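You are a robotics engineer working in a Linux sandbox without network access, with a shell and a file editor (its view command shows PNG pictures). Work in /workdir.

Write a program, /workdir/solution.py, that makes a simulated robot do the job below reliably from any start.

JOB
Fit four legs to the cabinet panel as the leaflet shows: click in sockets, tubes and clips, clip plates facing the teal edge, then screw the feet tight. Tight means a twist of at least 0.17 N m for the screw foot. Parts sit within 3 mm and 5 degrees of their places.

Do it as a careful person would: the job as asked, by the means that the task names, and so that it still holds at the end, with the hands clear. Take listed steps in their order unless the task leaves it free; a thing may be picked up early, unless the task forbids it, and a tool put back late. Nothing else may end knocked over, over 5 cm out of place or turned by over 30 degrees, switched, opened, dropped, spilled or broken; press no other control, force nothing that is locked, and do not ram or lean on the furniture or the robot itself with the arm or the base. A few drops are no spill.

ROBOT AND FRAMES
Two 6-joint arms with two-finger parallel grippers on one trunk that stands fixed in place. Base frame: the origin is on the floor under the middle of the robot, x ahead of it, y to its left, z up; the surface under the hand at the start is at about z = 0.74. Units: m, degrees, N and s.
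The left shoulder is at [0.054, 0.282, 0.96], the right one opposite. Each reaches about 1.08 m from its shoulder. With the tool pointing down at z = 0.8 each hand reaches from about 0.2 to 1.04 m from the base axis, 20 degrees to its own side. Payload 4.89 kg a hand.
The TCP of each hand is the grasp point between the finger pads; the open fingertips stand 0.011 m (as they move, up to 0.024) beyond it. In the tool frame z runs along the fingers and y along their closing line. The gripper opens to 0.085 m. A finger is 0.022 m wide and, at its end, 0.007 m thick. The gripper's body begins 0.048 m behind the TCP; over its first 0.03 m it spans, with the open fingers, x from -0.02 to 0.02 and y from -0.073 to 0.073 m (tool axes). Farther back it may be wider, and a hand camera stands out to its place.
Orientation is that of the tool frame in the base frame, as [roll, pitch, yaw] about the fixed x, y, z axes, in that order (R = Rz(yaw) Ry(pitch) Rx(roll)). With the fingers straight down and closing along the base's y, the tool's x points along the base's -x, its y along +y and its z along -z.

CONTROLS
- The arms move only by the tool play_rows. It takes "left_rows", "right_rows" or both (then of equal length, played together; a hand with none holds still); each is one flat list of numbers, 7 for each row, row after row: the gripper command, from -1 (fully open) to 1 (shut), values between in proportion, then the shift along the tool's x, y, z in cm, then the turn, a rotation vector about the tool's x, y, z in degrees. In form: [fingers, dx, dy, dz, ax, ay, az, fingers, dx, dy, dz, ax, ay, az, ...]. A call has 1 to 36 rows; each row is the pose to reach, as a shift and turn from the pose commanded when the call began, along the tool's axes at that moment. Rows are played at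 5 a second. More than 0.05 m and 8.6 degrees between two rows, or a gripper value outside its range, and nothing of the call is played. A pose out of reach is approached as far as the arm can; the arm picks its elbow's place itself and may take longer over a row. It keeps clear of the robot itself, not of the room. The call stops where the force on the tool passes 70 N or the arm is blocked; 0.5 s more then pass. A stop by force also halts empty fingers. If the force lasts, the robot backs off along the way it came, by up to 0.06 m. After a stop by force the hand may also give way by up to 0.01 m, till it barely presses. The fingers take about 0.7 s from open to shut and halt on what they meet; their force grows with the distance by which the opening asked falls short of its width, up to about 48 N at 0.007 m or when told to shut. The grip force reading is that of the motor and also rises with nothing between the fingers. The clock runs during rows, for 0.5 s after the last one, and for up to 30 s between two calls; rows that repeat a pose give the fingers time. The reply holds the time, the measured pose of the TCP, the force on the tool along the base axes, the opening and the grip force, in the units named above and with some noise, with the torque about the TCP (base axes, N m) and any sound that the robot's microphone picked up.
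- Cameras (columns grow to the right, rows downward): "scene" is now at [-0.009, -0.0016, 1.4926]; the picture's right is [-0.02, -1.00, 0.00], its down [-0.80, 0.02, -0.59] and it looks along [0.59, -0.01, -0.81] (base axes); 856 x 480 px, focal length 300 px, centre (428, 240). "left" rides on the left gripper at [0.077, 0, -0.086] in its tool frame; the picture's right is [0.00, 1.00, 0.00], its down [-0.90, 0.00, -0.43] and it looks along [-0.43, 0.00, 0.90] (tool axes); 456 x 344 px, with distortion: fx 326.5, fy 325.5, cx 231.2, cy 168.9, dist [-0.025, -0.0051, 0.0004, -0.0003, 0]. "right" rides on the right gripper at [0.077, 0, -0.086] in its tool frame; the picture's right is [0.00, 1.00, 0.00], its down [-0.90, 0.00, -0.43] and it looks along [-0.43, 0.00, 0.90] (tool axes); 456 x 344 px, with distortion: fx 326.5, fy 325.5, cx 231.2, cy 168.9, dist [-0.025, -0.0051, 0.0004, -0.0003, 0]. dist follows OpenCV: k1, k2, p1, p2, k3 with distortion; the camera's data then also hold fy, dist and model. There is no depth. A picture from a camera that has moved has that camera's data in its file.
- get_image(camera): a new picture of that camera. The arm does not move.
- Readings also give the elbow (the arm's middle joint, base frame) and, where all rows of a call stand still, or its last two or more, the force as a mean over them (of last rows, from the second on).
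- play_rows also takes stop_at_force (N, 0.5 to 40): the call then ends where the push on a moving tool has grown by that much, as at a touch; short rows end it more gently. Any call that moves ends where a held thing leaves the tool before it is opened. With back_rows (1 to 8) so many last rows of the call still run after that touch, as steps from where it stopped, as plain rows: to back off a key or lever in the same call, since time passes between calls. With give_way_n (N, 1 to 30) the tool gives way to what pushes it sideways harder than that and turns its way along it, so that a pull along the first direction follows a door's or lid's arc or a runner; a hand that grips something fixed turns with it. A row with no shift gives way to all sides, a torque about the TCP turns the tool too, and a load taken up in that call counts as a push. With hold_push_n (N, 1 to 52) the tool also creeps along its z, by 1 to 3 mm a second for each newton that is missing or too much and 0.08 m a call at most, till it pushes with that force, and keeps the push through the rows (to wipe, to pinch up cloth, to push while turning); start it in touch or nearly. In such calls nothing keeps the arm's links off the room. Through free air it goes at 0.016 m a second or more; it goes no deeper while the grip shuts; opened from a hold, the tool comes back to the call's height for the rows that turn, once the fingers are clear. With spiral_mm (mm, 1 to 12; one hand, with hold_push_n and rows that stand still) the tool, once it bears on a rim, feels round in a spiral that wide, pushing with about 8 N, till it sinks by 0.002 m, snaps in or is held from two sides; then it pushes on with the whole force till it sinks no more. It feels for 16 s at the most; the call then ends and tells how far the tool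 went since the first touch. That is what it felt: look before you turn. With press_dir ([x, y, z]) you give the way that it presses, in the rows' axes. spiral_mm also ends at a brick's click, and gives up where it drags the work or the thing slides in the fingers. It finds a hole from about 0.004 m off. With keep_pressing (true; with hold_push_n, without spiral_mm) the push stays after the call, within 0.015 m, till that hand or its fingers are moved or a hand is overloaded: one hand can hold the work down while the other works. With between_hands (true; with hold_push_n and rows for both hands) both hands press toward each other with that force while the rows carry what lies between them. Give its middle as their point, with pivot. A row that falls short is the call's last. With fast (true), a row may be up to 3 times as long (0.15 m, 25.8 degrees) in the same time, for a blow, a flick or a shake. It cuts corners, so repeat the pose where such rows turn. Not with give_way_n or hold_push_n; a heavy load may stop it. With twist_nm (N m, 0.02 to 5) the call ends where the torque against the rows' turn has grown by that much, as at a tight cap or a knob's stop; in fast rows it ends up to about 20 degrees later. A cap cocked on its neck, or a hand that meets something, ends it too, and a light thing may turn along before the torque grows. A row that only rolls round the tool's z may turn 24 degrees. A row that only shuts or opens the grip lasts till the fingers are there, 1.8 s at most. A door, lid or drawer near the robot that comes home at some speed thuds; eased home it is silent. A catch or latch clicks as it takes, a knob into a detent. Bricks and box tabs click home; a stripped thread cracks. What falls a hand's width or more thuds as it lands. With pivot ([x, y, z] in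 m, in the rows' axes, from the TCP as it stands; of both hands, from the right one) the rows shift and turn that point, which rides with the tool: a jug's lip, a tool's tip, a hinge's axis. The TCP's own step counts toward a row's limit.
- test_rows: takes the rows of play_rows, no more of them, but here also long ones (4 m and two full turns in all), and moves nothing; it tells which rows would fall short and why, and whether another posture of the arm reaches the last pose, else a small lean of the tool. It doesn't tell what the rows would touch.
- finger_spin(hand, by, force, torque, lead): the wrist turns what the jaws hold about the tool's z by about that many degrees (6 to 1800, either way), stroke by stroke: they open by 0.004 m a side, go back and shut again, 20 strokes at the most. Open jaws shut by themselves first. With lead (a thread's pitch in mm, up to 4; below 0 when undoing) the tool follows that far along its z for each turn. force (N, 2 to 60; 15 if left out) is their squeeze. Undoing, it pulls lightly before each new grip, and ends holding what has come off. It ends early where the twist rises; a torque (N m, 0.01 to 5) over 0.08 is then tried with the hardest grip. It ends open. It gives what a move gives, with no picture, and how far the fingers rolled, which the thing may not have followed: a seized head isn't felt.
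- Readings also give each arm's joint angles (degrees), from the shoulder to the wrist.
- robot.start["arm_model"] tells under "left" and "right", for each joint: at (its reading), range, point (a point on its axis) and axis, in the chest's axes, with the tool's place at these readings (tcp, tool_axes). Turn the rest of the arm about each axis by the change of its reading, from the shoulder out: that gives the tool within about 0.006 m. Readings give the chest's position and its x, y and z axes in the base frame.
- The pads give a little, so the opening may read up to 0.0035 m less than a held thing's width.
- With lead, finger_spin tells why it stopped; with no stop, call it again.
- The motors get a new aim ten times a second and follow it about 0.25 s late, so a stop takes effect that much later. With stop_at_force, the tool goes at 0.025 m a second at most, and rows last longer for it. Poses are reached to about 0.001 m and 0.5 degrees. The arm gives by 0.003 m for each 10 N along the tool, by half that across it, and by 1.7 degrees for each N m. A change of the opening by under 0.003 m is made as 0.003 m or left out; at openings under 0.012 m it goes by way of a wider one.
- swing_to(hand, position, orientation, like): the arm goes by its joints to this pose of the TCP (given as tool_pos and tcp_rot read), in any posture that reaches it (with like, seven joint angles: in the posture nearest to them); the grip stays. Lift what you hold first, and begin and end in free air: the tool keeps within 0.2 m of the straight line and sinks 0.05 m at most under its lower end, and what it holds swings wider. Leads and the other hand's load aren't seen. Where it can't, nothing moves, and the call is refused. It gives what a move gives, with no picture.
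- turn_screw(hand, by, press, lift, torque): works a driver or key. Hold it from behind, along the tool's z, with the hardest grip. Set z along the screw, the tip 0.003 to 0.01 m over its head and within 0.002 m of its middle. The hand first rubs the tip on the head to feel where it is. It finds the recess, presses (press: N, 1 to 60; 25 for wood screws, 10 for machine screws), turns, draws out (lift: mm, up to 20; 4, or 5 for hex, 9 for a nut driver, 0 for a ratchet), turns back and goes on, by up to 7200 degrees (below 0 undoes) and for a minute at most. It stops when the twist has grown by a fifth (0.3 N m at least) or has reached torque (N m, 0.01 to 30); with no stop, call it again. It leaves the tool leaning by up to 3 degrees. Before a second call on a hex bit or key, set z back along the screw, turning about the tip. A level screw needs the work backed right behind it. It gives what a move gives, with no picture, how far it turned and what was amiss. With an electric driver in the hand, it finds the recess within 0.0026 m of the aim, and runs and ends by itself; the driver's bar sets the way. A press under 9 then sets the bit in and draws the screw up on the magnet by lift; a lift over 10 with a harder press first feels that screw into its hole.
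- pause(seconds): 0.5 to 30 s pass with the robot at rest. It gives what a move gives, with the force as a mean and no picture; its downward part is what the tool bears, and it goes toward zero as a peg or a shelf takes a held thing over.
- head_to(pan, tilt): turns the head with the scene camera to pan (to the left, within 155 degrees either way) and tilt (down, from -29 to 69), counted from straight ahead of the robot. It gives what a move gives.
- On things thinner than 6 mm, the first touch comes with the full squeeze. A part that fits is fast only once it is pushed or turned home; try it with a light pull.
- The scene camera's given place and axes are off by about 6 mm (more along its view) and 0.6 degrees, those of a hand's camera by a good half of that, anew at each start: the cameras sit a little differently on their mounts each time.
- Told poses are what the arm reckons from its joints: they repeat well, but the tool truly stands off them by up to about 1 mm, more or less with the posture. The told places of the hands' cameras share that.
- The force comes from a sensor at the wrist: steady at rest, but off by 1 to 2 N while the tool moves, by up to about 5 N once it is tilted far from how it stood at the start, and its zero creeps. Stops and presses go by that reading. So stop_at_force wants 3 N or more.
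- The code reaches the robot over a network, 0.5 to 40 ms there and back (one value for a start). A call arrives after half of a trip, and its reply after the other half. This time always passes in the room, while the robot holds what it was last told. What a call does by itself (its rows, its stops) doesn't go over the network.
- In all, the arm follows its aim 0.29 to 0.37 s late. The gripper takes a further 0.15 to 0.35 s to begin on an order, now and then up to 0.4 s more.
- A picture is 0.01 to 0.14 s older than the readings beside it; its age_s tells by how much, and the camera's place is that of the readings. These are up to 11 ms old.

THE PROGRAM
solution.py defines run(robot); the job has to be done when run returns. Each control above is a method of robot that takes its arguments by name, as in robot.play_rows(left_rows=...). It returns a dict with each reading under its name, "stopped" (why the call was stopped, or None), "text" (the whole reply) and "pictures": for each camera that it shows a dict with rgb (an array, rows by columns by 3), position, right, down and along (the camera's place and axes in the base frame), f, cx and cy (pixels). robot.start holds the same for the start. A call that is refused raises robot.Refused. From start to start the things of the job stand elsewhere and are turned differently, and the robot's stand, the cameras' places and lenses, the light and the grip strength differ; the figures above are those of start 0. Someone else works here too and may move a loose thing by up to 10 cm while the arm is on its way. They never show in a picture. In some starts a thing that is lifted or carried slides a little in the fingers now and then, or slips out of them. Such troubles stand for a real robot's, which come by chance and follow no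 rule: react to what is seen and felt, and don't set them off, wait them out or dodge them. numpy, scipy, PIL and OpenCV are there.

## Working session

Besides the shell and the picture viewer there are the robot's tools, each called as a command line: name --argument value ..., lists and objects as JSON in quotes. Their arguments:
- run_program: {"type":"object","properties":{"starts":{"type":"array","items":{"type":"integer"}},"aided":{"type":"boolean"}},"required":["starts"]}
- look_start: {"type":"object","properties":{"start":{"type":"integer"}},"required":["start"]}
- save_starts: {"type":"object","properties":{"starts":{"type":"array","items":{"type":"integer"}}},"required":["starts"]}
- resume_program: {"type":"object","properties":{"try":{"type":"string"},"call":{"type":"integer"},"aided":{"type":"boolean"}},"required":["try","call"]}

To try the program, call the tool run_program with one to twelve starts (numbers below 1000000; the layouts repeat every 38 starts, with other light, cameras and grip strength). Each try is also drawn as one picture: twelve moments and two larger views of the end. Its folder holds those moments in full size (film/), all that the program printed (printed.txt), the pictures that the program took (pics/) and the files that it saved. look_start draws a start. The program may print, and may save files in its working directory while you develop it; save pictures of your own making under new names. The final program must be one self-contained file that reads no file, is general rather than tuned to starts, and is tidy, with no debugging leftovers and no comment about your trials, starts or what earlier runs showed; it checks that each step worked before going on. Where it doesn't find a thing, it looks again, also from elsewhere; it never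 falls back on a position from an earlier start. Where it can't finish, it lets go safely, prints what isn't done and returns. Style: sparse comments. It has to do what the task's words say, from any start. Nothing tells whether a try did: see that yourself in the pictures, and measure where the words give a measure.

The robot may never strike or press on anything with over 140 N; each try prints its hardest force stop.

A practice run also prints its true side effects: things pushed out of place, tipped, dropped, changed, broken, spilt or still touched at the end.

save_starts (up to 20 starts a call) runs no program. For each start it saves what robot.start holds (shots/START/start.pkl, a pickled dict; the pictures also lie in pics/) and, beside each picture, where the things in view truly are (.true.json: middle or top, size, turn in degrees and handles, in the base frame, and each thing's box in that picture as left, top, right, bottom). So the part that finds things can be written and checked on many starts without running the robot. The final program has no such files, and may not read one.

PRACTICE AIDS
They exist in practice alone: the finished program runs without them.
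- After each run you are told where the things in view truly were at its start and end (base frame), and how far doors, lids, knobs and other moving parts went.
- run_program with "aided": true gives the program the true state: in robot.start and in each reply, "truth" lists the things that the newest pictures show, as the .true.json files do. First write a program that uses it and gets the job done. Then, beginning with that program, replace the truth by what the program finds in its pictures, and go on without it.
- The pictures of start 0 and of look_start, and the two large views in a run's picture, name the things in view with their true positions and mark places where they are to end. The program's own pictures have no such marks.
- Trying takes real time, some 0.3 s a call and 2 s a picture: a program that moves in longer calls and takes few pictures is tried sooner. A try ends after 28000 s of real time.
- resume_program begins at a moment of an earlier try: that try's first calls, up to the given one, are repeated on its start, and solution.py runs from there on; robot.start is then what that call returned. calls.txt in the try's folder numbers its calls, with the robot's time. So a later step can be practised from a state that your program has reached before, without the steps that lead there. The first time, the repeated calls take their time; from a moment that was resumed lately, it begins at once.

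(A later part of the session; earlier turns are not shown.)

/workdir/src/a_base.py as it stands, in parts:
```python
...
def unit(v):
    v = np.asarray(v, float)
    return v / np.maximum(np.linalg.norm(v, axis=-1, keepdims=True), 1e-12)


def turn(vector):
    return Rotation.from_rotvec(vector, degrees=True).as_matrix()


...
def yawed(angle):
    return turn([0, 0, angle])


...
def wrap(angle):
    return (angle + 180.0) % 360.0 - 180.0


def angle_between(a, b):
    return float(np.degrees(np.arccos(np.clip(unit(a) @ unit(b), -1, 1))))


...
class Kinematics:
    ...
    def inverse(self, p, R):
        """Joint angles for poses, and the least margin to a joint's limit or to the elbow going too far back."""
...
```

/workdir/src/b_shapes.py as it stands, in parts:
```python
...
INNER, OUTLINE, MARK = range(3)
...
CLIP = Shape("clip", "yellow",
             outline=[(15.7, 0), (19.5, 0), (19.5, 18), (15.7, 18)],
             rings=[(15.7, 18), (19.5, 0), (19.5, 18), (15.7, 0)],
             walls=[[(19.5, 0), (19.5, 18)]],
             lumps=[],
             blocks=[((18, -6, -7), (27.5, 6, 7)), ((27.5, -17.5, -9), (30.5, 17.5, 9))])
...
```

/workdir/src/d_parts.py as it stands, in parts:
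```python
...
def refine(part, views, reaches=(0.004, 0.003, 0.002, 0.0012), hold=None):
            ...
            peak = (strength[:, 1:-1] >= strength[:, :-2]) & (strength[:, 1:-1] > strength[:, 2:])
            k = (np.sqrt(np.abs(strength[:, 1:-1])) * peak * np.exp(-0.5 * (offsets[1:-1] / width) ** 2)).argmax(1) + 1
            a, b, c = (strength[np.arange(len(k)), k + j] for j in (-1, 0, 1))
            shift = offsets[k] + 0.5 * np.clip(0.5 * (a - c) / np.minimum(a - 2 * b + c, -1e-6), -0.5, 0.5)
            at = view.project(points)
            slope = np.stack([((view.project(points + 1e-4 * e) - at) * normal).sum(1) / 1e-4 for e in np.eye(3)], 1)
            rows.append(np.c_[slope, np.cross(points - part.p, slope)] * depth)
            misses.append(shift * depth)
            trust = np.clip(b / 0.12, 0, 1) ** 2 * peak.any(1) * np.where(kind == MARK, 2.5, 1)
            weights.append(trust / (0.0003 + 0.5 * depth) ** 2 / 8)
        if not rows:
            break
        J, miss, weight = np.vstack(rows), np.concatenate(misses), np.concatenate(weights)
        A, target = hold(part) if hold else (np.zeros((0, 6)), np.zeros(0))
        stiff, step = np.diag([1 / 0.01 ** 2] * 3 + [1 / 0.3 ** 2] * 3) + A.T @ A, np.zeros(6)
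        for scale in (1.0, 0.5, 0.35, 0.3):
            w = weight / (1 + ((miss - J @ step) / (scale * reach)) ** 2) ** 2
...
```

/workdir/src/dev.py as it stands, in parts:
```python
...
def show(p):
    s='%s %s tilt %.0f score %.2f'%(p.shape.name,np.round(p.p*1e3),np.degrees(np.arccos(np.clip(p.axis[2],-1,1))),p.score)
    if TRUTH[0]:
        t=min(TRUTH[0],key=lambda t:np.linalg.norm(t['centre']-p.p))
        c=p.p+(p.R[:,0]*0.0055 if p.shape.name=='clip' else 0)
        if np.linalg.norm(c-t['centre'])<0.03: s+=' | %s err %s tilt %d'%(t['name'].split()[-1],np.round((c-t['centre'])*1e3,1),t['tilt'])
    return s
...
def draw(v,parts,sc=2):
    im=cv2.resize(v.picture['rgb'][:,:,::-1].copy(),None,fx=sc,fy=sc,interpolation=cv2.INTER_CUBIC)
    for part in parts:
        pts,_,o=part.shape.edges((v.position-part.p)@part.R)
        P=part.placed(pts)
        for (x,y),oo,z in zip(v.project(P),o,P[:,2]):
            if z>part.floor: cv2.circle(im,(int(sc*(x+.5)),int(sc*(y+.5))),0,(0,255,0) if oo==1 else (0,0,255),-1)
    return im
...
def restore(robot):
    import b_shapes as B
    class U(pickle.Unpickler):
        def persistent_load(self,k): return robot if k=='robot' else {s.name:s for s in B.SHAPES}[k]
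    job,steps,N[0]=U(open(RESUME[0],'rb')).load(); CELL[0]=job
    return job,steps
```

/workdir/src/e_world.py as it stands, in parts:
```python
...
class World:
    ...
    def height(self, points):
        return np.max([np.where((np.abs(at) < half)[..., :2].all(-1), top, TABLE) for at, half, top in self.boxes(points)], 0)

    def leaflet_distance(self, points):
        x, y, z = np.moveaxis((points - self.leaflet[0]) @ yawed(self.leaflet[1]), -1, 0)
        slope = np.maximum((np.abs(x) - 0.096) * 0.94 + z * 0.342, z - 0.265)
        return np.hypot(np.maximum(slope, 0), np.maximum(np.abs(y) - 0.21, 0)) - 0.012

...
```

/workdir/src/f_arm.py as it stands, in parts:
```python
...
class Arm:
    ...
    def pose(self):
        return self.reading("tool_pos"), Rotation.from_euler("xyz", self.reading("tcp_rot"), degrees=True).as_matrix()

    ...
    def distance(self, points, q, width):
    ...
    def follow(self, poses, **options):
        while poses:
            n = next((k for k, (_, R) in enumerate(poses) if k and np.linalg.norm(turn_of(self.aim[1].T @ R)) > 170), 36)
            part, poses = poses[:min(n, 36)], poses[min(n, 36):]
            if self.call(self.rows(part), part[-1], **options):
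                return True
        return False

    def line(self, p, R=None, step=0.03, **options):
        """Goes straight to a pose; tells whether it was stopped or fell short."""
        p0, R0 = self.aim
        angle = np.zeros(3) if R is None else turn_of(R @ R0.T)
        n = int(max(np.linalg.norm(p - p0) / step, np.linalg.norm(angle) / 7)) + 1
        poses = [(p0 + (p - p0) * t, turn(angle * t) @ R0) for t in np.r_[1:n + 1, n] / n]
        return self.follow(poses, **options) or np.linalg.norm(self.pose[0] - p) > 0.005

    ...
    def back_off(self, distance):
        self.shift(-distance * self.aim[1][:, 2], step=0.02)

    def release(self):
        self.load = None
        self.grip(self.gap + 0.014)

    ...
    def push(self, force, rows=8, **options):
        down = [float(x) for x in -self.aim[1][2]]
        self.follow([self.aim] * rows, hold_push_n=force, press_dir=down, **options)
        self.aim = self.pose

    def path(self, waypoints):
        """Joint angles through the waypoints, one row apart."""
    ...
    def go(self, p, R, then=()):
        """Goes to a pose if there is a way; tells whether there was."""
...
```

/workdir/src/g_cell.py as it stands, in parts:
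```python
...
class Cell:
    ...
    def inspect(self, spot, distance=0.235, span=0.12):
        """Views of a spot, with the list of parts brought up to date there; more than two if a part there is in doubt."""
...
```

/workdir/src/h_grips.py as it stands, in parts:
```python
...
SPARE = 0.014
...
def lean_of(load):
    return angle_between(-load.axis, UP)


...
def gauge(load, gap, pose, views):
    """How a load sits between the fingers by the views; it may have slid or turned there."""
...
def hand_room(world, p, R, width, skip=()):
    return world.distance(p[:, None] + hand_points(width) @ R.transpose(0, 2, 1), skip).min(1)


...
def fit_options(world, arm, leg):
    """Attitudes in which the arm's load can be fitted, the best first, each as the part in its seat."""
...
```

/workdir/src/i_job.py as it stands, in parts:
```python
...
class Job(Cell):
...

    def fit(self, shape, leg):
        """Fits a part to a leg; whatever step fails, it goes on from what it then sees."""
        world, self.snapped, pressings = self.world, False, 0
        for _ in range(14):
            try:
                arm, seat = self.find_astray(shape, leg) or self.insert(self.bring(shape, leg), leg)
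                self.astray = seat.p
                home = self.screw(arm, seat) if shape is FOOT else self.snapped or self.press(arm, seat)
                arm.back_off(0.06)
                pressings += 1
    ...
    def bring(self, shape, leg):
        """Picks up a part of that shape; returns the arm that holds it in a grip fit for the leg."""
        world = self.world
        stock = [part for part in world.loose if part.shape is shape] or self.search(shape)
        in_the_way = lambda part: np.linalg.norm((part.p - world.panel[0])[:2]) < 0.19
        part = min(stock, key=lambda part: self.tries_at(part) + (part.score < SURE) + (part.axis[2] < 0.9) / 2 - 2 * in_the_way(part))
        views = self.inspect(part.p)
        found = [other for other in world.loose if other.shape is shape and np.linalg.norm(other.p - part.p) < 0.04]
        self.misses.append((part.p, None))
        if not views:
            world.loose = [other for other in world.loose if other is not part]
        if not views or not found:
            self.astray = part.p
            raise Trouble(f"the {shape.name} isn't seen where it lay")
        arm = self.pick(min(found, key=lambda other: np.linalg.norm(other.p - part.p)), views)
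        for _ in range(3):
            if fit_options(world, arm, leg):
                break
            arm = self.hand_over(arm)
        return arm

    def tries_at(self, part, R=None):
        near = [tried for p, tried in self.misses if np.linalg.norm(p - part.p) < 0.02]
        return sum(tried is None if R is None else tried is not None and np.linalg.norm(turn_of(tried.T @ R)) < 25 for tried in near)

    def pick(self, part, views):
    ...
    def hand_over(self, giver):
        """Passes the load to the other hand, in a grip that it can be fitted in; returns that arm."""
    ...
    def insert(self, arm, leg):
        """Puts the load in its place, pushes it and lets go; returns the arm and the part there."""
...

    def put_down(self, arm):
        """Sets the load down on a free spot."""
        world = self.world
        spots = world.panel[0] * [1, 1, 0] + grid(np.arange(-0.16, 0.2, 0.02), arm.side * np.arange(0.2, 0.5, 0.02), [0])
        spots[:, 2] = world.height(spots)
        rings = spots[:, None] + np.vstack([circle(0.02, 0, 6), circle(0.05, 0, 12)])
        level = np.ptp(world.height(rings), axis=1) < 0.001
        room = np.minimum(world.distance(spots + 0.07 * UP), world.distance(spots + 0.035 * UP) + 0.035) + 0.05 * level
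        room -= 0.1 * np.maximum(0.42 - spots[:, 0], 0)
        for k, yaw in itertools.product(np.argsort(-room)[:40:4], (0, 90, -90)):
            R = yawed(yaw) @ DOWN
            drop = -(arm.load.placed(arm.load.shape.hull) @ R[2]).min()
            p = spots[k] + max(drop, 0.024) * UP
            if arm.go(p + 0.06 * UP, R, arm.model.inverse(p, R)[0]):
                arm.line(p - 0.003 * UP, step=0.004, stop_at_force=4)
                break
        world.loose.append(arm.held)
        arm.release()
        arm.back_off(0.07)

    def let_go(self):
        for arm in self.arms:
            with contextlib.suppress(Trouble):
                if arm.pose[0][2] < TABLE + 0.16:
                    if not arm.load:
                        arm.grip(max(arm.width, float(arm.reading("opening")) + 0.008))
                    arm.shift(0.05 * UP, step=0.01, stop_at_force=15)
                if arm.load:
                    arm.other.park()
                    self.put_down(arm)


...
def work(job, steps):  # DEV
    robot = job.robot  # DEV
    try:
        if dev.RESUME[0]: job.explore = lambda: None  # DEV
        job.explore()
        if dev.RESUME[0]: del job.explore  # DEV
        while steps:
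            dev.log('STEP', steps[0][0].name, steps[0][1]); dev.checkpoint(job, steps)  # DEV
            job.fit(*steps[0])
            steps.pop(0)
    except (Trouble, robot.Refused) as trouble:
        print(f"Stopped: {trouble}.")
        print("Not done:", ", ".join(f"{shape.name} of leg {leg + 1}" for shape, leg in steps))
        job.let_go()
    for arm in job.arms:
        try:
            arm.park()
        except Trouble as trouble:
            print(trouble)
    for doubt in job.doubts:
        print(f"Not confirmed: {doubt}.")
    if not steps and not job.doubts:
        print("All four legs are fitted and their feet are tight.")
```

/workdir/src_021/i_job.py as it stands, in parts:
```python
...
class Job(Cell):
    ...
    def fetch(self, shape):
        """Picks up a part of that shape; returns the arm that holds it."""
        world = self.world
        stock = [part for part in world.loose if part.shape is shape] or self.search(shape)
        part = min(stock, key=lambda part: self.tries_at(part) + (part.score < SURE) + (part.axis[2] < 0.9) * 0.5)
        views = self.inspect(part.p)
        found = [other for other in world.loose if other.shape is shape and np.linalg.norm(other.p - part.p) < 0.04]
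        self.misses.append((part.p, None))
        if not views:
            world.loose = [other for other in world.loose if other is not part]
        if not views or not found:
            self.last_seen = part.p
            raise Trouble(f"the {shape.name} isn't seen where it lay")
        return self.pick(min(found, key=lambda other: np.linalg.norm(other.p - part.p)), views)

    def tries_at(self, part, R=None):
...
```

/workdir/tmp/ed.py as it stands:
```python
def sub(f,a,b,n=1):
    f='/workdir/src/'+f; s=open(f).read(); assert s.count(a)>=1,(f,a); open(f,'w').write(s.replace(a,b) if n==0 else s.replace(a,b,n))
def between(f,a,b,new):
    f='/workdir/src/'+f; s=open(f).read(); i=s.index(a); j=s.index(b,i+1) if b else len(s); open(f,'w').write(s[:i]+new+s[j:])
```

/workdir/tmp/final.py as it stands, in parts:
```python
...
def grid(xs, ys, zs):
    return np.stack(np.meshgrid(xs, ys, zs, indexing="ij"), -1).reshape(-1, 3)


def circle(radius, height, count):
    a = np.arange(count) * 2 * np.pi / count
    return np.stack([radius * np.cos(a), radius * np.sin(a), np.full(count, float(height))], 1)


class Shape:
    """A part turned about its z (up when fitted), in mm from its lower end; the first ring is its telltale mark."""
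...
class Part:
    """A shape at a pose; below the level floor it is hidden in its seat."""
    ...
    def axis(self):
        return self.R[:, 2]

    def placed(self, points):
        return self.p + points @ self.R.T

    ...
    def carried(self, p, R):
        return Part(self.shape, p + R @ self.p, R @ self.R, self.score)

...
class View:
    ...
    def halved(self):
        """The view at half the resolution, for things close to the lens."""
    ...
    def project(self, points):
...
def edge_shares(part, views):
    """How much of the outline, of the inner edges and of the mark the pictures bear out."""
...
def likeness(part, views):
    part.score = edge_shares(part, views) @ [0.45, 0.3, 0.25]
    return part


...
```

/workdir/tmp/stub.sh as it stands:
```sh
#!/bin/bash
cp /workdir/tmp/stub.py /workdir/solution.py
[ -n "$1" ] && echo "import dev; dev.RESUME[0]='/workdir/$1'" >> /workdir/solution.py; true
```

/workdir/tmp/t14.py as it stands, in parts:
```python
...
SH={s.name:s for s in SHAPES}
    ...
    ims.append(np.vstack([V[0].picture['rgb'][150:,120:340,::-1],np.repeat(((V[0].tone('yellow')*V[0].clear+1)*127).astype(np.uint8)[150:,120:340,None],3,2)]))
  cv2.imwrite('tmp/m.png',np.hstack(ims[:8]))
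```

View /workdir/runs/032_start5/pics/000_scene.png

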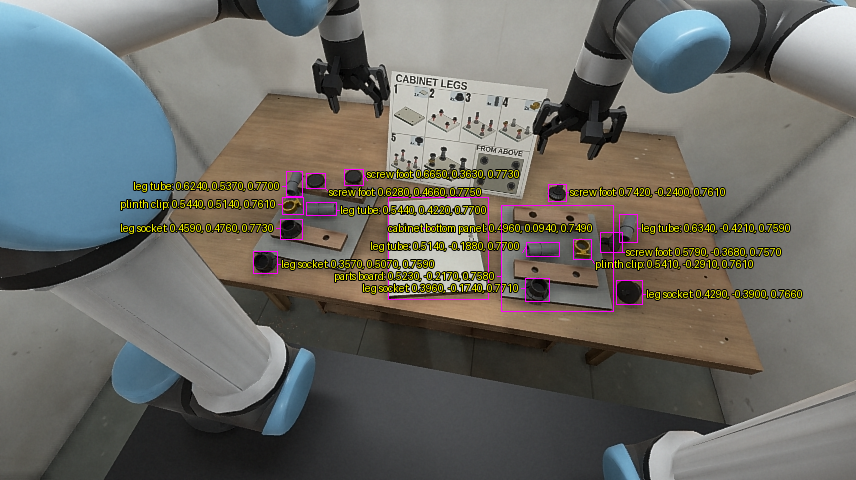

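```bash
cd /workdir && python - <<'EOF'
import sys; sys.path.insert(0,'tmp'); from ed import *
sub('src/f_arm.py','''        down = [float(x) for x in -self.aim[1][2]]
        self.follow([self.aim] * rows, hold_push_n=force, press_dir=down, **options)
        self.aim = self.pose
''','''        """Presses straight down, then eases off."""
        down = [float(x) for x in -self.aim[1][2]]
        self.follow([self.aim] * rows, hold_push_n=force, press_dir=down, **options)
        self.follow([self.aim] * 6, hold_push_n=1, press_dir=down)
        self.aim = self.pose
''')
sub('src/i_job.py','''        part = min(stock, key=lambda part: self.tries_at(part) + (part.score < SURE) + (part.axis[2] < 0.9) / 2 - 2 * in_the_way(part))
        views = self.inspect(part.p)
''','''        arm = self.take(min(stock, key=lambda part: self.tries_at(part) + (part.score < SURE) + (part.axis[2] < 0.9) / 2 - 2 * in_the_way(part)))
        for _ in range(3):
            if fit_options(world, arm, leg):
                break
            arm = self.hand_over(arm)
        return arm

    def take(self, part):
        """Looks at a part closely and picks it up; returns the arm that holds it."""
        world, shape = self.world, part.shape
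        views = self.inspect(part.p)
''')
sub('src/i_job.py','''        arm = self.pick(min(found, key=lambda other: np.linalg.norm(other.p - part.p)), views)
        for _ in range(3):
            if fit_options(world, arm, leg):
                break
            arm = self.hand_over(arm)
        return arm
''','''        return self.pick(min(found, key=lambda other: np.linalg.norm(other.p - part.p)), views)
''')
sub('src/i_job.py','''    def fit(self, shape, leg):
''','''    def secure(self):
        """Moves away the tubes that would roll off a board at the first touch."""
        for part in [part for part in self.world.loose if self.world.teeters(part)]:
            dev.log('SECURE', dev.show(part))  # DEV
            try:
                self.put_down(self.take(part))
            except Trouble:
                self.let_go()
        self.astray = None

    def fit(self, shape, leg):
''')
between('src/i_job.py','    def put_down(self, arm):','    def let_go(self):','''    def put_down(self, arm):
        """Sets the load down on a free spot, standing or lying flat."""
        world, load = self.world, arm.load
        middle = world.panel[0] * [1, 1, 0] + [0.1, 0.33 * arm.side, 0]
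        spots = middle + grid(np.arange(-0.2, 0.19, 0.02), np.arange(-0.14, 0.15, 0.02), [0])
        spots[:, 2] = world.height(spots)
        rings = spots[:, None] + np.vstack([circle(0.02, 0, 6), circle(0.055, 0, 12)])
        level = np.ptp(world.height(rings), axis=1) < 0.001
        room = np.minimum(world.distance(spots + 0.07 * UP), world.distance(spots + 0.035 * UP) + 0.035) + 0.05 * level
        room -= 0.05 * np.linalg.norm((spots - middle)[:, :2], axis=1)
        askew = wrap(4 * np.degrees(np.arctan2(load.axis[0], load.axis[2]))) / 4
        for tilt, k, yaw in itertools.product((askew, 0), np.argsort(-room)[:30:3], (0, 90, -90, 180)):
            R = yawed(yaw) @ DOWN @ turn([0, -tilt, 0])
            drop = -(load.placed(load.shape.hull) @ R[2]).min()
            p = spots[k] + max(drop, 0.024) * UP
            clear = hand_room(world, p[None], R[None], arm.gap + SPARE)[0] > -0.001
            if clear and arm.go(p + 0.06 * UP, R, arm.model.inverse(p, R)[0]):
                arm.line(p + 0.012 * UP)
                arm.line(p - 0.008 * UP, step=0.003, stop_at_force=4)
                break
        dev.log('put down', dev.show(arm.held), arm.pose[0] - p, tilt)  # DEV
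        world.loose.append(arm.held)
        arm.release()
        arm.back_off(0.07)

''')
sub('src/i_job.py','''        if dev.RESUME[0]: del job.explore  # DEV
''','''        if dev.RESUME[0]: del job.explore  # DEV
        if dev.RESUME[0] and len(steps) < 14: job.secure = lambda: None  # DEV
        job.secure()
        if 'secure' in job.__dict__: del job.secure  # DEV
''')
sub('src/e_world.py','''    def leaflet_distance(self, points):
''','''    def teeters(self, part):
        """Whether a part is a tube that lies along a board's edge."""
        if part.shape is not TUBE or abs(part.axis[2]) > 0.3 or part.p[2] < TABLE + 0.024:
            return False
        way = unit(np.cross(part.axis, UP))
        probes = [part.p + np.outer([-0.038, -0.0055, 0.038], part.axis) + np.outer([0.034, 0.02, 0.034], s * way) for s in (1, -1)]
        return any((self.height(points) < TABLE + 0.001).all() for points in probes)

    def leaflet_distance(self, points):
''')
EOF
cat tmp/ed.py | head -20; cat > tmp/t22.py <<'EOF'
from t14 import *
for d in sorted(glob.glob('runs/02[248]_start*')):
    first=sorted(glob.glob(d+'/step_*.pkl'))[0]
    dev.RESUME[0]=first; dev.F[0]=open('/dev/null','w')
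    job,_=dev.restore(object()); w=job.world
    print(d[5:],[(t.p.round(3),t.axis.round(2)) for t in w.loose if w.teeters(t)])
EOF
python tmp/t22.py; sed -n '/def put_down/,/def let_go/p' src/i_job.py | tail -8
```

```text
def sub(f,a,b,n=1):
    f='/workdir/src/'+f; s=open(f).read(); assert s.count(a)>=1,(f,a); open(f,'w').write(s.replace(a,b) if n==0 else s.replace(a,b,n))
def between(f,a,b,new):
    f='/workdir/src/'+f; s=open(f).read(); i=s.index(a); j=s.index(b,i+1) if b else len(s); open(f,'w').write(s[:i]+new+s[j:])
            if arm.go(p + 0.06 * UP, R, arm.model.inverse(p, R)[0]):
                arm.line(p - 0.003 * UP, step=0.004, stop_at_force=4)
                break
        world.loose.append(arm.held)
        arm.release()
        arm.back_off(0.07)

    def let_go(self):Traceback (most recent call last):
  File "<stdin>", line 2, in <module>
  File "/workdir/tmp/ed.py", line 2, in sub
    f='/workdir/src/'+f; s=open(f).read(); assert s.count(a)>=1,(f,a); open(f,'w').write(s.replace(a,b) if n==0 else s.replace(a,b,n))
                           ~~~~^^^
FileNotFoundError: [Errno 2] No such file or directory: '/workdir/src/src/f_arm.py'
Traceback (most recent call last):
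  File "/workdir/tmp/t22.py", line 6, in <module>
    print(d[5:],[(t.p.round(3),t.axis.round(2)) for t in w.loose if w.teeters(t)])
                                                                    ^^^^^^^^^
AttributeError: 'World' object has no attribute 'teeters'
```

```bash
cd /workdir && sed -i "s#f='/workdir/src/'+f;#f='/workdir/src/'+f.replace('src/','');#" tmp/ed.py && python - <<'EOF'
import sys; sys.path.insert(0,'tmp'); from ed import *
sub('src/f_arm.py','''        down = [float(x) for x in -self.aim[1][2]]
        self.follow([self.aim] * rows, hold_push_n=force, press_dir=down, **options)
        self.aim = self.pose
''','''        """Presses straight down, then eases off."""
        down = [float(x) for x in -self.aim[1][2]]
        self.follow([self.aim] * rows, hold_push_n=force, press_dir=down, **options)
        self.follow([self.aim] * 6, hold_push_n=1, press_dir=down)
        self.aim = self.pose
''')
sub('src/i_job.py','''        part = min(stock, key=lambda part: self.tries_at(part) + (part.score < SURE) + (part.axis[2] < 0.9) / 2 - 2 * in_the_way(part))
        views = self.inspect(part.p)
''','''        doubt = lambda part: self.tries_at(part) + (part.score < SURE) + (part.axis[2] < 0.9) / 2
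        arm = self.take(min(stock, key=lambda part: doubt(part) - 2 * in_the_way(part)))
        for _ in range(3):
            if fit_options(world, arm, leg):
                break
            arm = self.hand_over(arm)
        return arm

    def take(self, part):
        """Looks at a part closely and picks it up; returns the arm that holds it."""
        world, shape = self.world, part.shape
        views = self.inspect(part.p)
''')
sub('src/i_job.py','''        arm = self.pick(min(found, key=lambda other: np.linalg.norm(other.p - part.p)), views)
        for _ in range(3):
            if fit_options(world, arm, leg):
                break
            arm = self.hand_over(arm)
        return arm
''','''        return self.pick(min(found, key=lambda other: np.linalg.norm(other.p - part.p)), views)
''')
sub('src/i_job.py','''    def fit(self, shape, leg):
''','''    def secure(self):
        """Moves away the tubes that would roll off a board at the first touch."""
        for part in [part for part in self.world.loose if self.world.teeters(part)]:
            dev.log('SECURE', dev.show(part))  # DEV
            try:
                self.put_down(self.take(part))
            except Trouble:
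                self.let_go()
        self.astray = None

    def fit(self, shape, leg):
''')
between('src/i_job.py','    def put_down(self, arm):','    def let_go(self):','''    def put_down(self, arm):
        """Sets the load down on a free spot, standing or lying flat."""
        world, load = self.world, arm.load
        middle = world.panel[0] * [1, 1, 0] + [0.1, 0.33 * arm.side, 0]
        spots = middle + grid(np.arange(-0.2, 0.19, 0.02), np.arange(-0.14, 0.15, 0.02), [0])
        spots[:, 2] = world.height(spots)
        rings = spots[:, None] + np.vstack([circle(0.02, 0, 6), circle(0.055, 0, 12)])
        level = np.ptp(world.height(rings), axis=1) < 0.001
        room = np.minimum(world.distance(spots + 0.07 * UP), world.distance(spots + 0.035 * UP) + 0.035) + 0.05 * level
        room -= 0.05 * np.linalg.norm((spots - middle)[:, :2], axis=1)
        askew = wrap(4 * np.degrees(np.arctan2(load.axis[0], load.axis[2]))) / 4
        for tilt, k, yaw in itertools.product((askew, 0), np.argsort(-room)[:30:3], (0, 90, -90, 180)):
            R = yawed(yaw) @ DOWN @ turn([0, -tilt, 0])
            drop = -(load.placed(load.shape.hull) @ R[2]).min()
            p = spots[k] + max(drop, 0.024) * UP
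            clear = hand_room(world, p[None], R[None], arm.gap + SPARE)[0] > -0.001
            if clear and arm.go(p + 0.06 * UP, R, arm.model.inverse(p, R)[0]):
                arm.line(p + 0.012 * UP)
                arm.line(p - 0.008 * UP, step=0.003, stop_at_force=4)
                break
        dev.log('put down', dev.show(arm.held), arm.pose[0] - p, tilt)  # DEV
        world.loose.append(arm.held)
        arm.release()
        arm.back_off(0.07)

''')
sub('src/i_job.py','''        if dev.RESUME[0]: del job.explore  # DEV
''','''        if dev.RESUME[0]: del job.explore  # DEV
        if dev.RESUME[0] and len(steps) < 14: job.secure = lambda: None  # DEV
        job.secure()
        if 'secure' in job.__dict__: del job.secure  # DEV
''')
sub('src/e_world.py','''    def leaflet_distance(self, points):
''','''    def teeters(self, part):
        """Whether a part is a tube that lies along a board's edge."""
        if part.shape is not TUBE or abs(part.axis[2]) > 0.3 or part.p[2] < TABLE + 0.024:
            return False
        way = unit(np.cross(part.axis, UP))
        probes = [part.p + np.outer([-0.038, -0.0055, 0.038], part.axis) + np.outer([0.034, 0.02, 0.034], s * way) for s in (1, -1)]
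        return any((self.height(points) < TABLE + 0.001).all() for points in probes)

    def leaflet_distance(self, points):
''')
EOF
python tmp/t22.py
```

```text
022_start0 []
022_start13 []
022_start20 []
022_start6 []
024_start1 []
024_start2 [(array([0.612, 0.446, 0.77 ]), array([-0.31,  0.95, -0.03]))]
024_start3 []
024_start4 []
024_start5 [(array([0.624, 0.537, 0.77 ]), array([ 0.99,  0.16, -0.01]))]
024_start7 []
024_start8 [(array([ 0.441, -0.247,  0.772]), array([-0.97,  0.23, -0.01]))]
024_start9 []
028_start10 [(array([0.407, 0.549, 0.771]), array([ 0.98, -0.19,  0.01])), (array([ 0.346, -0.098,  0.77 ]), array([ 1.  , -0.04, -0.01]))]
028_start11 []
028_start12 []
028_start14 []
028_start15 [(array([0.502, 0.143, 0.769]), array([-1.  , -0.03,  0.08])), (array([ 0.548, -0.252,  0.771]), array([-0.99,  0.11,  0.  ]))]
028_start16 []
028_start5 [(array([0.624, 0.537, 0.77 ]), array([ 0.99,  0.17, -0.02]))]
028_start7 []
```

```bash
cd /workdir && python - <<'EOF'
import sys; sys.path.insert(0,'tmp'); from ed import *
between('e_world.py','    def teeters(self, part):','    def leaflet_distance','''    def teeters(self, part):
        """Whether a part is a tube that lies along a board's outer or front edge."""
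        if part.shape is not TUBE or abs(part.axis[2]) > 0.3 or part.p[2] < TABLE + 0.024:
            return False
        way = unit(np.cross(part.axis, UP))
        way *= np.sign(way @ [-1, np.sign(part.p[1] - self.panel[0][1]), 0])
        probes = part.p + np.outer([-0.038, -0.0055, 0.038], part.axis) + np.outer([0.034, 0.02, 0.034], way)
        return (self.height(probes) < TABLE + 0.001).all()

''')
EOF
python tmp/t22.py | grep array
cat > tmp/t23.py <<'EOF'
from t14 import *
import h_grips
E=[]
for f in sorted(glob.glob(sys.argv[1])):
    D,w,V=load(f)
    n,p,R,_=D['old'][0]
    if n!='clip' or D['gap']<0.045: continue
    old=Part(SH[n],p,R); V=[V[0].halved()]+V[1:]; P=D['pose']
    t=min(D['truth'],key=lambda t:np.linalg.norm(t['centre']-D['best'][0][1]))
    b=gauge(old,D['gap'],P,V)
    c=lambda l:l.p+0.0055*l.R[:,0]
    tc=P[1].T@(t['centre']-P[0])
    bw=b.carried(*P)
    print(f[5:],len(V),'gap %.1f'%(D['gap']*1e3),'true',(tc*1e3).round(1),'old err',((c(old)-tc)*1e3).round(1),'new err',((c(b)-tc)*1e3).round(1),'sc %.2f'%b.score,'tilt',t['tilt'],'%.1f'%min(angle_between(bw.axis,UP),angle_between(bw.axis,-UP)),'lean %.0f'%lean_of(b),'px',int(b.R[1,0]))
EOF
python tmp/t23.py 'runs/02[78]*/held*.pkl'
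```

```text
024_start5 [(array([0.624, 0.537, 0.77 ]), array([ 0.99,  0.16, -0.01]))]
028_start10 [(array([0.407, 0.549, 0.771]), array([ 0.98, -0.19,  0.01]))]
028_start5 [(array([0.624, 0.537, 0.77 ]), array([ 0.99,  0.17, -0.02]))]
028_start10/held_0345.pkl 1 gap 50.4 true [ 0.2  0.3 15. ] old err [-0.3 -0.3  0.3] new err [-1.2 -0.3 -0.3] sc 0.64 tilt 1 0.1 lean 0 px 1
028_start12/held_0358.pkl 1 gap 50.4 true [ 0.8 -0.3 15.5] old err [-0.4  0.3 -0.1] new err [-1.3  0.3 -0.8] sc 0.64 tilt 0 0.3 lean 0 px 1
028_start14/held_0367.pkl 1 gap 50.4 true [-0.2 -0.1 14.6] old err [0.3 0.1 0.6] new err [-0.2  0.1  0.3] sc 0.70 tilt 1 0.5 lean 0 px 1
028_start15/held_0335.pkl 1 gap 50.4 true [ 0.3 -0.1 15.6] old err [-0.3  0.1 -0.3] new err [-3.   0.1  3. ] sc 0.74 tilt 1 2.6 lean 3 px -1
028_start15/held_0369.pkl 1 gap 50.8 true [ 0.3 -0.6 15. ] old err [-0.3  0.6  0.1] new err [-2.4  0.6  2.8] sc 0.74 tilt 1 2.5 lean 3 px -1
028_start7/held_0440.pkl 1 gap 50.5 true [ 0.7 -0.2 14.8] old err [-0.5  0.2  0.8] new err [-1.7  0.2 -0.2] sc 0.64 tilt 0 0.4 lean 0 px -1
028_start7/held_0473.pkl 1 gap 50.5 true [-0.5 -0.2 15.4] old err [ 0.2  0.2 -0.3] new err [0.1 0.2 0. ] sc 0.74 tilt 0 0.3 lean 0 px -1
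```

```bash
cd /workdir && cat > tmp/t24.py <<'EOF'
from t14 import *
ims=[]
for f in ['028_start15/held_0335','028_start10/held_0345','028_start7/held_0440']:
    D,w,V=load('runs/'+f+'.pkl')
    n,p,R,_=D['old'][0]; old=Part(CLIP,p,R).carried(*D['pose'])
    v=V[0]; c=v.project(old.p).astype(int)
    a=dev.draw(v,[old],3); b=dev.draw(v,[],3)
    cut=lambda im:im[max(3*(c[1]-85),0):3*(c[1]+75),3*(c[0]-110):3*(c[0]+110)]
    ims.append(np.vstack([cut(a),cut(b)]))
    print(likeness(old,[v.halved()]).score, edge_shares(old,[v.halved()]))
h=min(i.shape[0] for i in ims)
cv2.imwrite('tmp/m.png',np.hstack([i[:h] for i in ims]))
EOF
python tmp/t24.py
```

```text
0.7225121340784368 [0.927 0.595 0.507]
0.6538832084365988 [0.904 0.511 0.375]
0.6067039405175157 [0.772 0.478 0.463]
```

View /workdir/tmp/m.png

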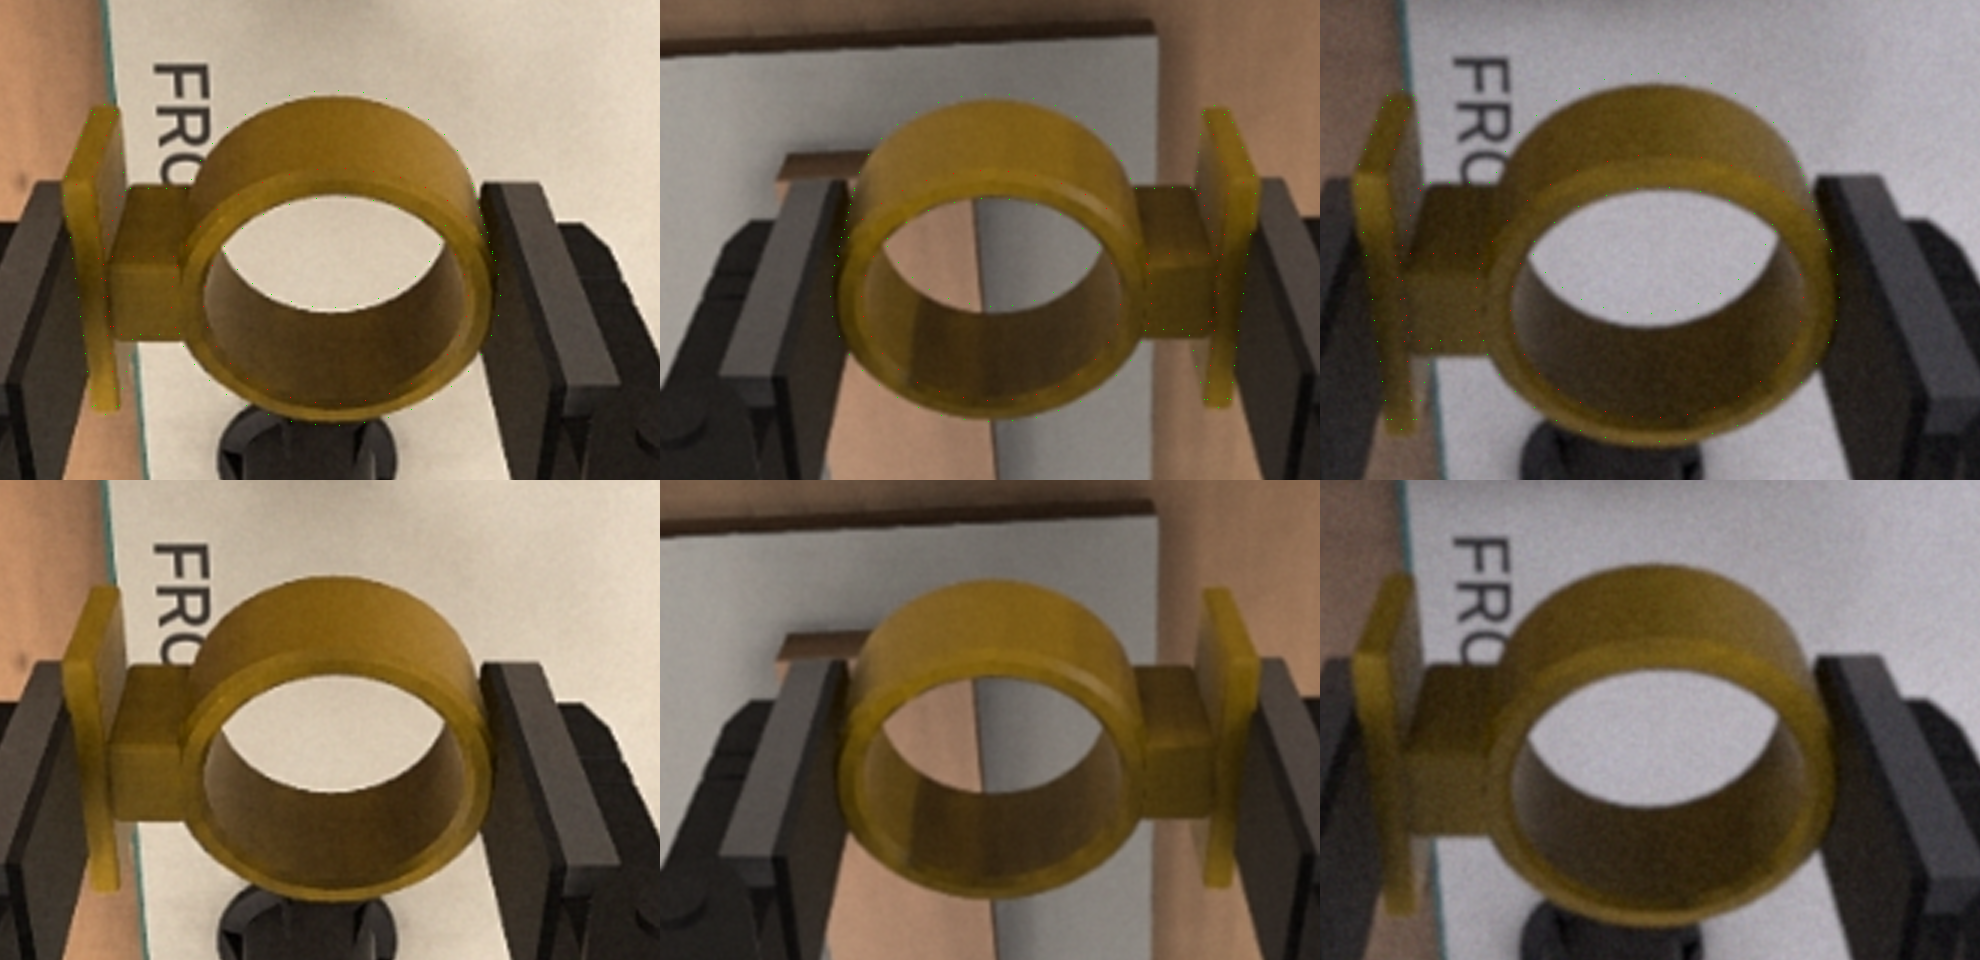

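```bash
cd /workdir && python - <<'EOF'
import sys; sys.path.insert(0,'tmp'); from ed import *
sub('d_parts.py','''peak.any(1) * np.where(kind == MARK, 2.5, 1)''','''peak.any(1) * np.take(BEVELLED if part.shape is CLIP else (1, 1, 2.5), kind)''')
sub('d_parts.py','''PAR = {''','''BEVELLED = [0.2, 1, 0.2]
PAR = {''')
EOF
cat > tmp/t23.py <<'EOF'
from t14 import *
import h_grips,d_parts
S=[]
for f in sorted(glob.glob(sys.argv[1])):
    D=pickle.load(open(f,'rb'))
    if D['old'][0][0]=='clip' and D['truth']: S.append((f,)+load(f))
hd=lambda R:wrap(np.degrees(np.arctan2(R[1,0],R[0,0]))+90)
for W in ([1,1,2.5],[0.3,1,0.3],[0.05,1,0.05]):
  d_parts.BEVELLED[:]=W; out=[]
  for f,D,w,V in S:
    n,p,R,_=D['old'][0]
    old=Part(SH[n],p,R); V=[V[0].halved()]+V[1:]; P=D['pose']
    t=min(D['truth'],key=lambda t:np.linalg.norm(t['centre']-D['best'][0][1]))
    b=gauge(old,D['gap'],P,V)
    c=lambda l:l.p+0.0055*l.R[:,0]
    tc=P[1].T@(t['centre']-P[0]); bw=b.carried(*P)
    e=(c(b)-tc)*1e3
    out.append('%s%.1f,%.1f/%.0f/%.1f'%('F' if D['gap']>0.045 else '',e[0],e[2],min(angle_between(bw.axis,UP),angle_between(bw.axis,-UP))-min(t['tilt'],180-t['tilt']),(hd(bw.R)-t['yaw']+90)%180-90))
  print(W,' '.join(out))
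EOF
python tmp/t23.py 'runs/02[478]*/held*.pkl'
```

```text
[1, 1, 2.5] -1.7,0.1/0/-0.0 -1.0,1.2/0/-0.1 -0.5,0.3/-1/-0.8 -1.5,0.3/1/0.5 -0.5,0.1/-1/-0.2 -0.1,0.6/-1/-0.9 -0.4,1.1/-0/0.4 -1.2,-1.5/1/2.4 -1.0,0.4/0/-1.0 -1.8,0.3/-1/-0.1 0.1,0.1/-1/-0.1 -0.6,1.0/1/-1.1 0.4,-0.3/-1/0.8 F-1.2,-0.3/-1/-0.5 0.0,0.2/-1/0.2 -0.8,0.4/-1/-0.0 -0.4,-0.4/0/-0.5 F-1.3,-0.8/0/0.1 -0.7,0.9/0/0.4 F-0.2,0.3/-0/-0.1 -0.6,1.0/0/0.6 F-3.0,3.0/2/-0.1 F-2.4,2.8/2/-0.6 -0.5,0.2/0/0.1 -2.6,1.5/1/-1.7 F-1.7,-0.2/0/0.0 F0.1,0.0/0/0.2
[0.3, 1, 0.3] -1.9,0.2/0/-0.1 -1.2,1.6/0/0.1 -0.6,0.4/-1/-0.8 -1.7,0.8/2/0.4 -0.6,0.4/-1/-0.2 -0.3,0.8/-1/-2.8 -0.4,1.2/-0/0.4 -1.7,-0.2/1/0.9 -1.0,0.4/0/-1.1 -1.2,0.7/-1/-0.2 -0.0,0.2/-1/-0.1 -0.9,1.3/0/-0.9 0.3,-0.3/-1/0.7 F-0.1,0.6/-1/-0.5 -0.3,0.4/-1/0.3 -0.7,0.3/-1/-0.0 -0.7,-0.7/0/-0.4 F-0.4,0.0/0/0.1 -0.7,0.9/0/0.4 F-0.0,0.4/-1/-0.1 -0.7,1.1/0/0.6 F-0.1,0.1/-1/-0.1 F-1.6,1.1/1/-0.6 -0.4,0.1/0/0.1 -2.6,0.9/2/-1.6 F-2.8,2.2/4/0.0 F0.1,-0.1/0/0.2
[0.05, 1, 0.05] -2.1,0.3/0/-0.2 -1.4,1.7/0/0.2 -0.6,0.5/-1/-0.8 -1.9,1.2/2/0.3 -0.6,0.4/-1/-0.3 -0.7,0.8/-1/-2.7 -0.4,1.2/-0/0.4 -2.2,0.6/2/1.5 -1.2,0.1/0/-1.0 -1.2,0.7/-1/-0.2 -0.1,0.2/-1/-0.1 -1.0,1.3/0/-0.7 0.0,-0.3/-1/0.7 F-0.1,0.6/-1/-0.5 -0.4,0.5/-1/0.4 -0.7,0.3/-1/-0.0 -0.8,-0.7/0/-0.5 F-0.4,0.1/0/0.1 -0.7,0.9/0/0.4 F-0.1,0.4/-1/-0.1 -1.0,0.7/0/0.5 F-0.1,0.1/-1/-0.1 F-1.4,1.1/2/-0.6 -0.4,0.1/0/0.0 -3.1,2.2/1/-1.9 F-2.3,1.8/5/0.0 F0.1,-0.2/0/0.2
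```

```bash
cd /workdir && cat > tmp/t25.py <<'EOF'
from t14 import *
import h_grips,d_parts
S=[]
for f in sorted(glob.glob(sys.argv[1])):
    D=pickle.load(open(f,'rb'))
    if D['old'][0][0]=='clip' and D['truth']: S.append((f,)+load(f))
hd=lambda R:wrap(np.degrees(np.arctan2(R[1,0],R[0,0]))+90)
for W,b,pb in (([1,1,2.5],0.3,0.0),([0.3,1,0.3],0.3,0.0),([0.3,1,0.3],0.3,0.2),([0.3,1,0.3],0.5,0.3),([1,1,1],0.3,0.2)):
  new=Shape("clip","yellow",outline=[(15.7,0),(19.5,0),(19.5,18),(15.7,18)],rings=[(15.7+b,18-b),(19.5-b,b),(19.5-b,18-b),(15.7+b,b)],walls=[[(19.5,1),(19.5,17)]],lumps=[],
     blocks=[((18,-6,-7),(27.5,6,7)),((27.5,-17.5+pb,-9+pb),(30.5,17.5-pb,9-pb))])
  CLIP.__dict__.update({k:v for k,v in new.__dict__.items() if k!='top'})
  d_parts.BEVELLED[:]=W; out=[]
  for f,D,w,V in S:
    n,p,R,_=D['old'][0]
    old=Part(SH[n],p,R); V=[V[0].halved()]+V[1:]; P=D['pose']
    t=min(D['truth'],key=lambda t:np.linalg.norm(t['centre']-D['best'][0][1]))
    g=gauge(old,D['gap'],P,V)
    c=lambda l:l.p+0.0055*l.R[:,0]
    tc=P[1].T@(t['centre']-P[0]); bw=g.carried(*P)
    e=(c(g)-tc)*1e3
    out.append((e[0],e[2],min(angle_between(bw.axis,UP),angle_between(bw.axis,-UP))-min(t['tilt'],180-t['tilt']),(hd(bw.R)-t['yaw']+90)%180-90,g.score,D['gap']>0.045))
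  o=np.array(out)
  for fl in (0,1):
    q=o[o[:,5]==fl,:5]; print(W,b,pb,'flat' if fl else 'ring','mean',q.mean(0).round(2),'sd',q.std(0).round(2),'max',np.abs(q).max(0).round(1))
EOF
python tmp/t25.py 'runs/02[478]*/held*.pkl'
```

```text
[1, 1, 2.5] 0.3 0.0 ring mean [-0.98  0.32  0.03 -0.2   0.78] sd [0.63 0.5  0.69 0.66 0.03] max [2.5 1.1 1.5 1.5 0.8]
[1, 1, 2.5] 0.3 0.0 flat mean [-0.51  0.14 -0.29 -0.14  0.72] sd [0.38 0.43 0.56 0.28 0.03] max [1.1 0.7 0.9 0.6 0.8]
[0.3, 1, 0.3] 0.3 0.0 ring mean [-1.13  0.42  0.02 -0.2   0.77] sd [0.63 0.64 0.69 0.65 0.03] max [2.5 2.2 1.6 1.4 0.8]
[0.3, 1, 0.3] 0.3 0.0 flat mean [-0.45  0.18 -0.28 -0.14  0.72] sd [0.26 0.31 0.57 0.28 0.04] max [0.9 0.6 0.9 0.6 0.8]
[0.3, 1, 0.3] 0.3 0.2 ring mean [-1.04  0.27 -0.32 -0.11  0.77] sd [0.57 0.5  0.94 0.78 0.03] max [2.4 1.1 3.6 1.8 0.8]
[0.3, 1, 0.3] 0.3 0.2 flat mean [-0.46  0.16 -0.27 -0.14  0.72] sd [0.27 0.3  0.57 0.28 0.04] max [0.9 0.5 0.9 0.6 0.8]
[0.3, 1, 0.3] 0.5 0.3 ring mean [-0.92  0.01 -0.41 -0.1   0.76] sd [0.55 0.55 0.87 0.78 0.03] max [2.2 1.2 3.5 1.9 0.8]
[0.3, 1, 0.3] 0.5 0.3 flat mean [-0.55  0.02 -0.28 -0.14  0.73] sd [0.36 0.33 0.56 0.28 0.04] max [1.1 0.6 0.9 0.6 0.8]
[1, 1, 1] 0.3 0.2 ring mean [-0.98  0.34  0.   -0.21  0.78] sd [0.67 0.64 0.65 0.93 0.02] max [2.3 2.1 1.2 2.8 0.8]
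[1, 1, 1] 0.3 0.2 flat mean [-0.45  0.19 -0.28 -0.14  0.72] sd [0.28 0.32 0.56 0.28 0.04] max [0.9 0.6 0.9 0.6 0.8]
```

```bash
cd /workdir && python - <<'EOF'
import sys; sys.path.insert(0,'tmp'); from ed import *
sub('d_parts.py','''peak.any(1) * np.take(BEVELLED if part.shape is CLIP else (1, 1, 2.5), kind)''','''peak.any(1) * np.where(kind == MARK, 2.5, 1)''')
sub('d_parts.py','''BEVELLED = [0.2, 1, 0.2]
''','')
sub('b_shapes.py','''rings=[(15.7, 18), (19.5, 0), (19.5, 18), (15.7, 0)],
             walls=[[(19.5, 0), (19.5, 18)]],''','''rings=[(16, 17.7), (19.2, 0.3), (19.2, 17.7), (16, 0.3)],
             walls=[[(19.5, 1), (19.5, 17)]],''')
EOF
tmp/stub.sh; cat solution.py
```

```text
import sys
sys.path.insert(0,'/workdir/src')
from i_job import *
```

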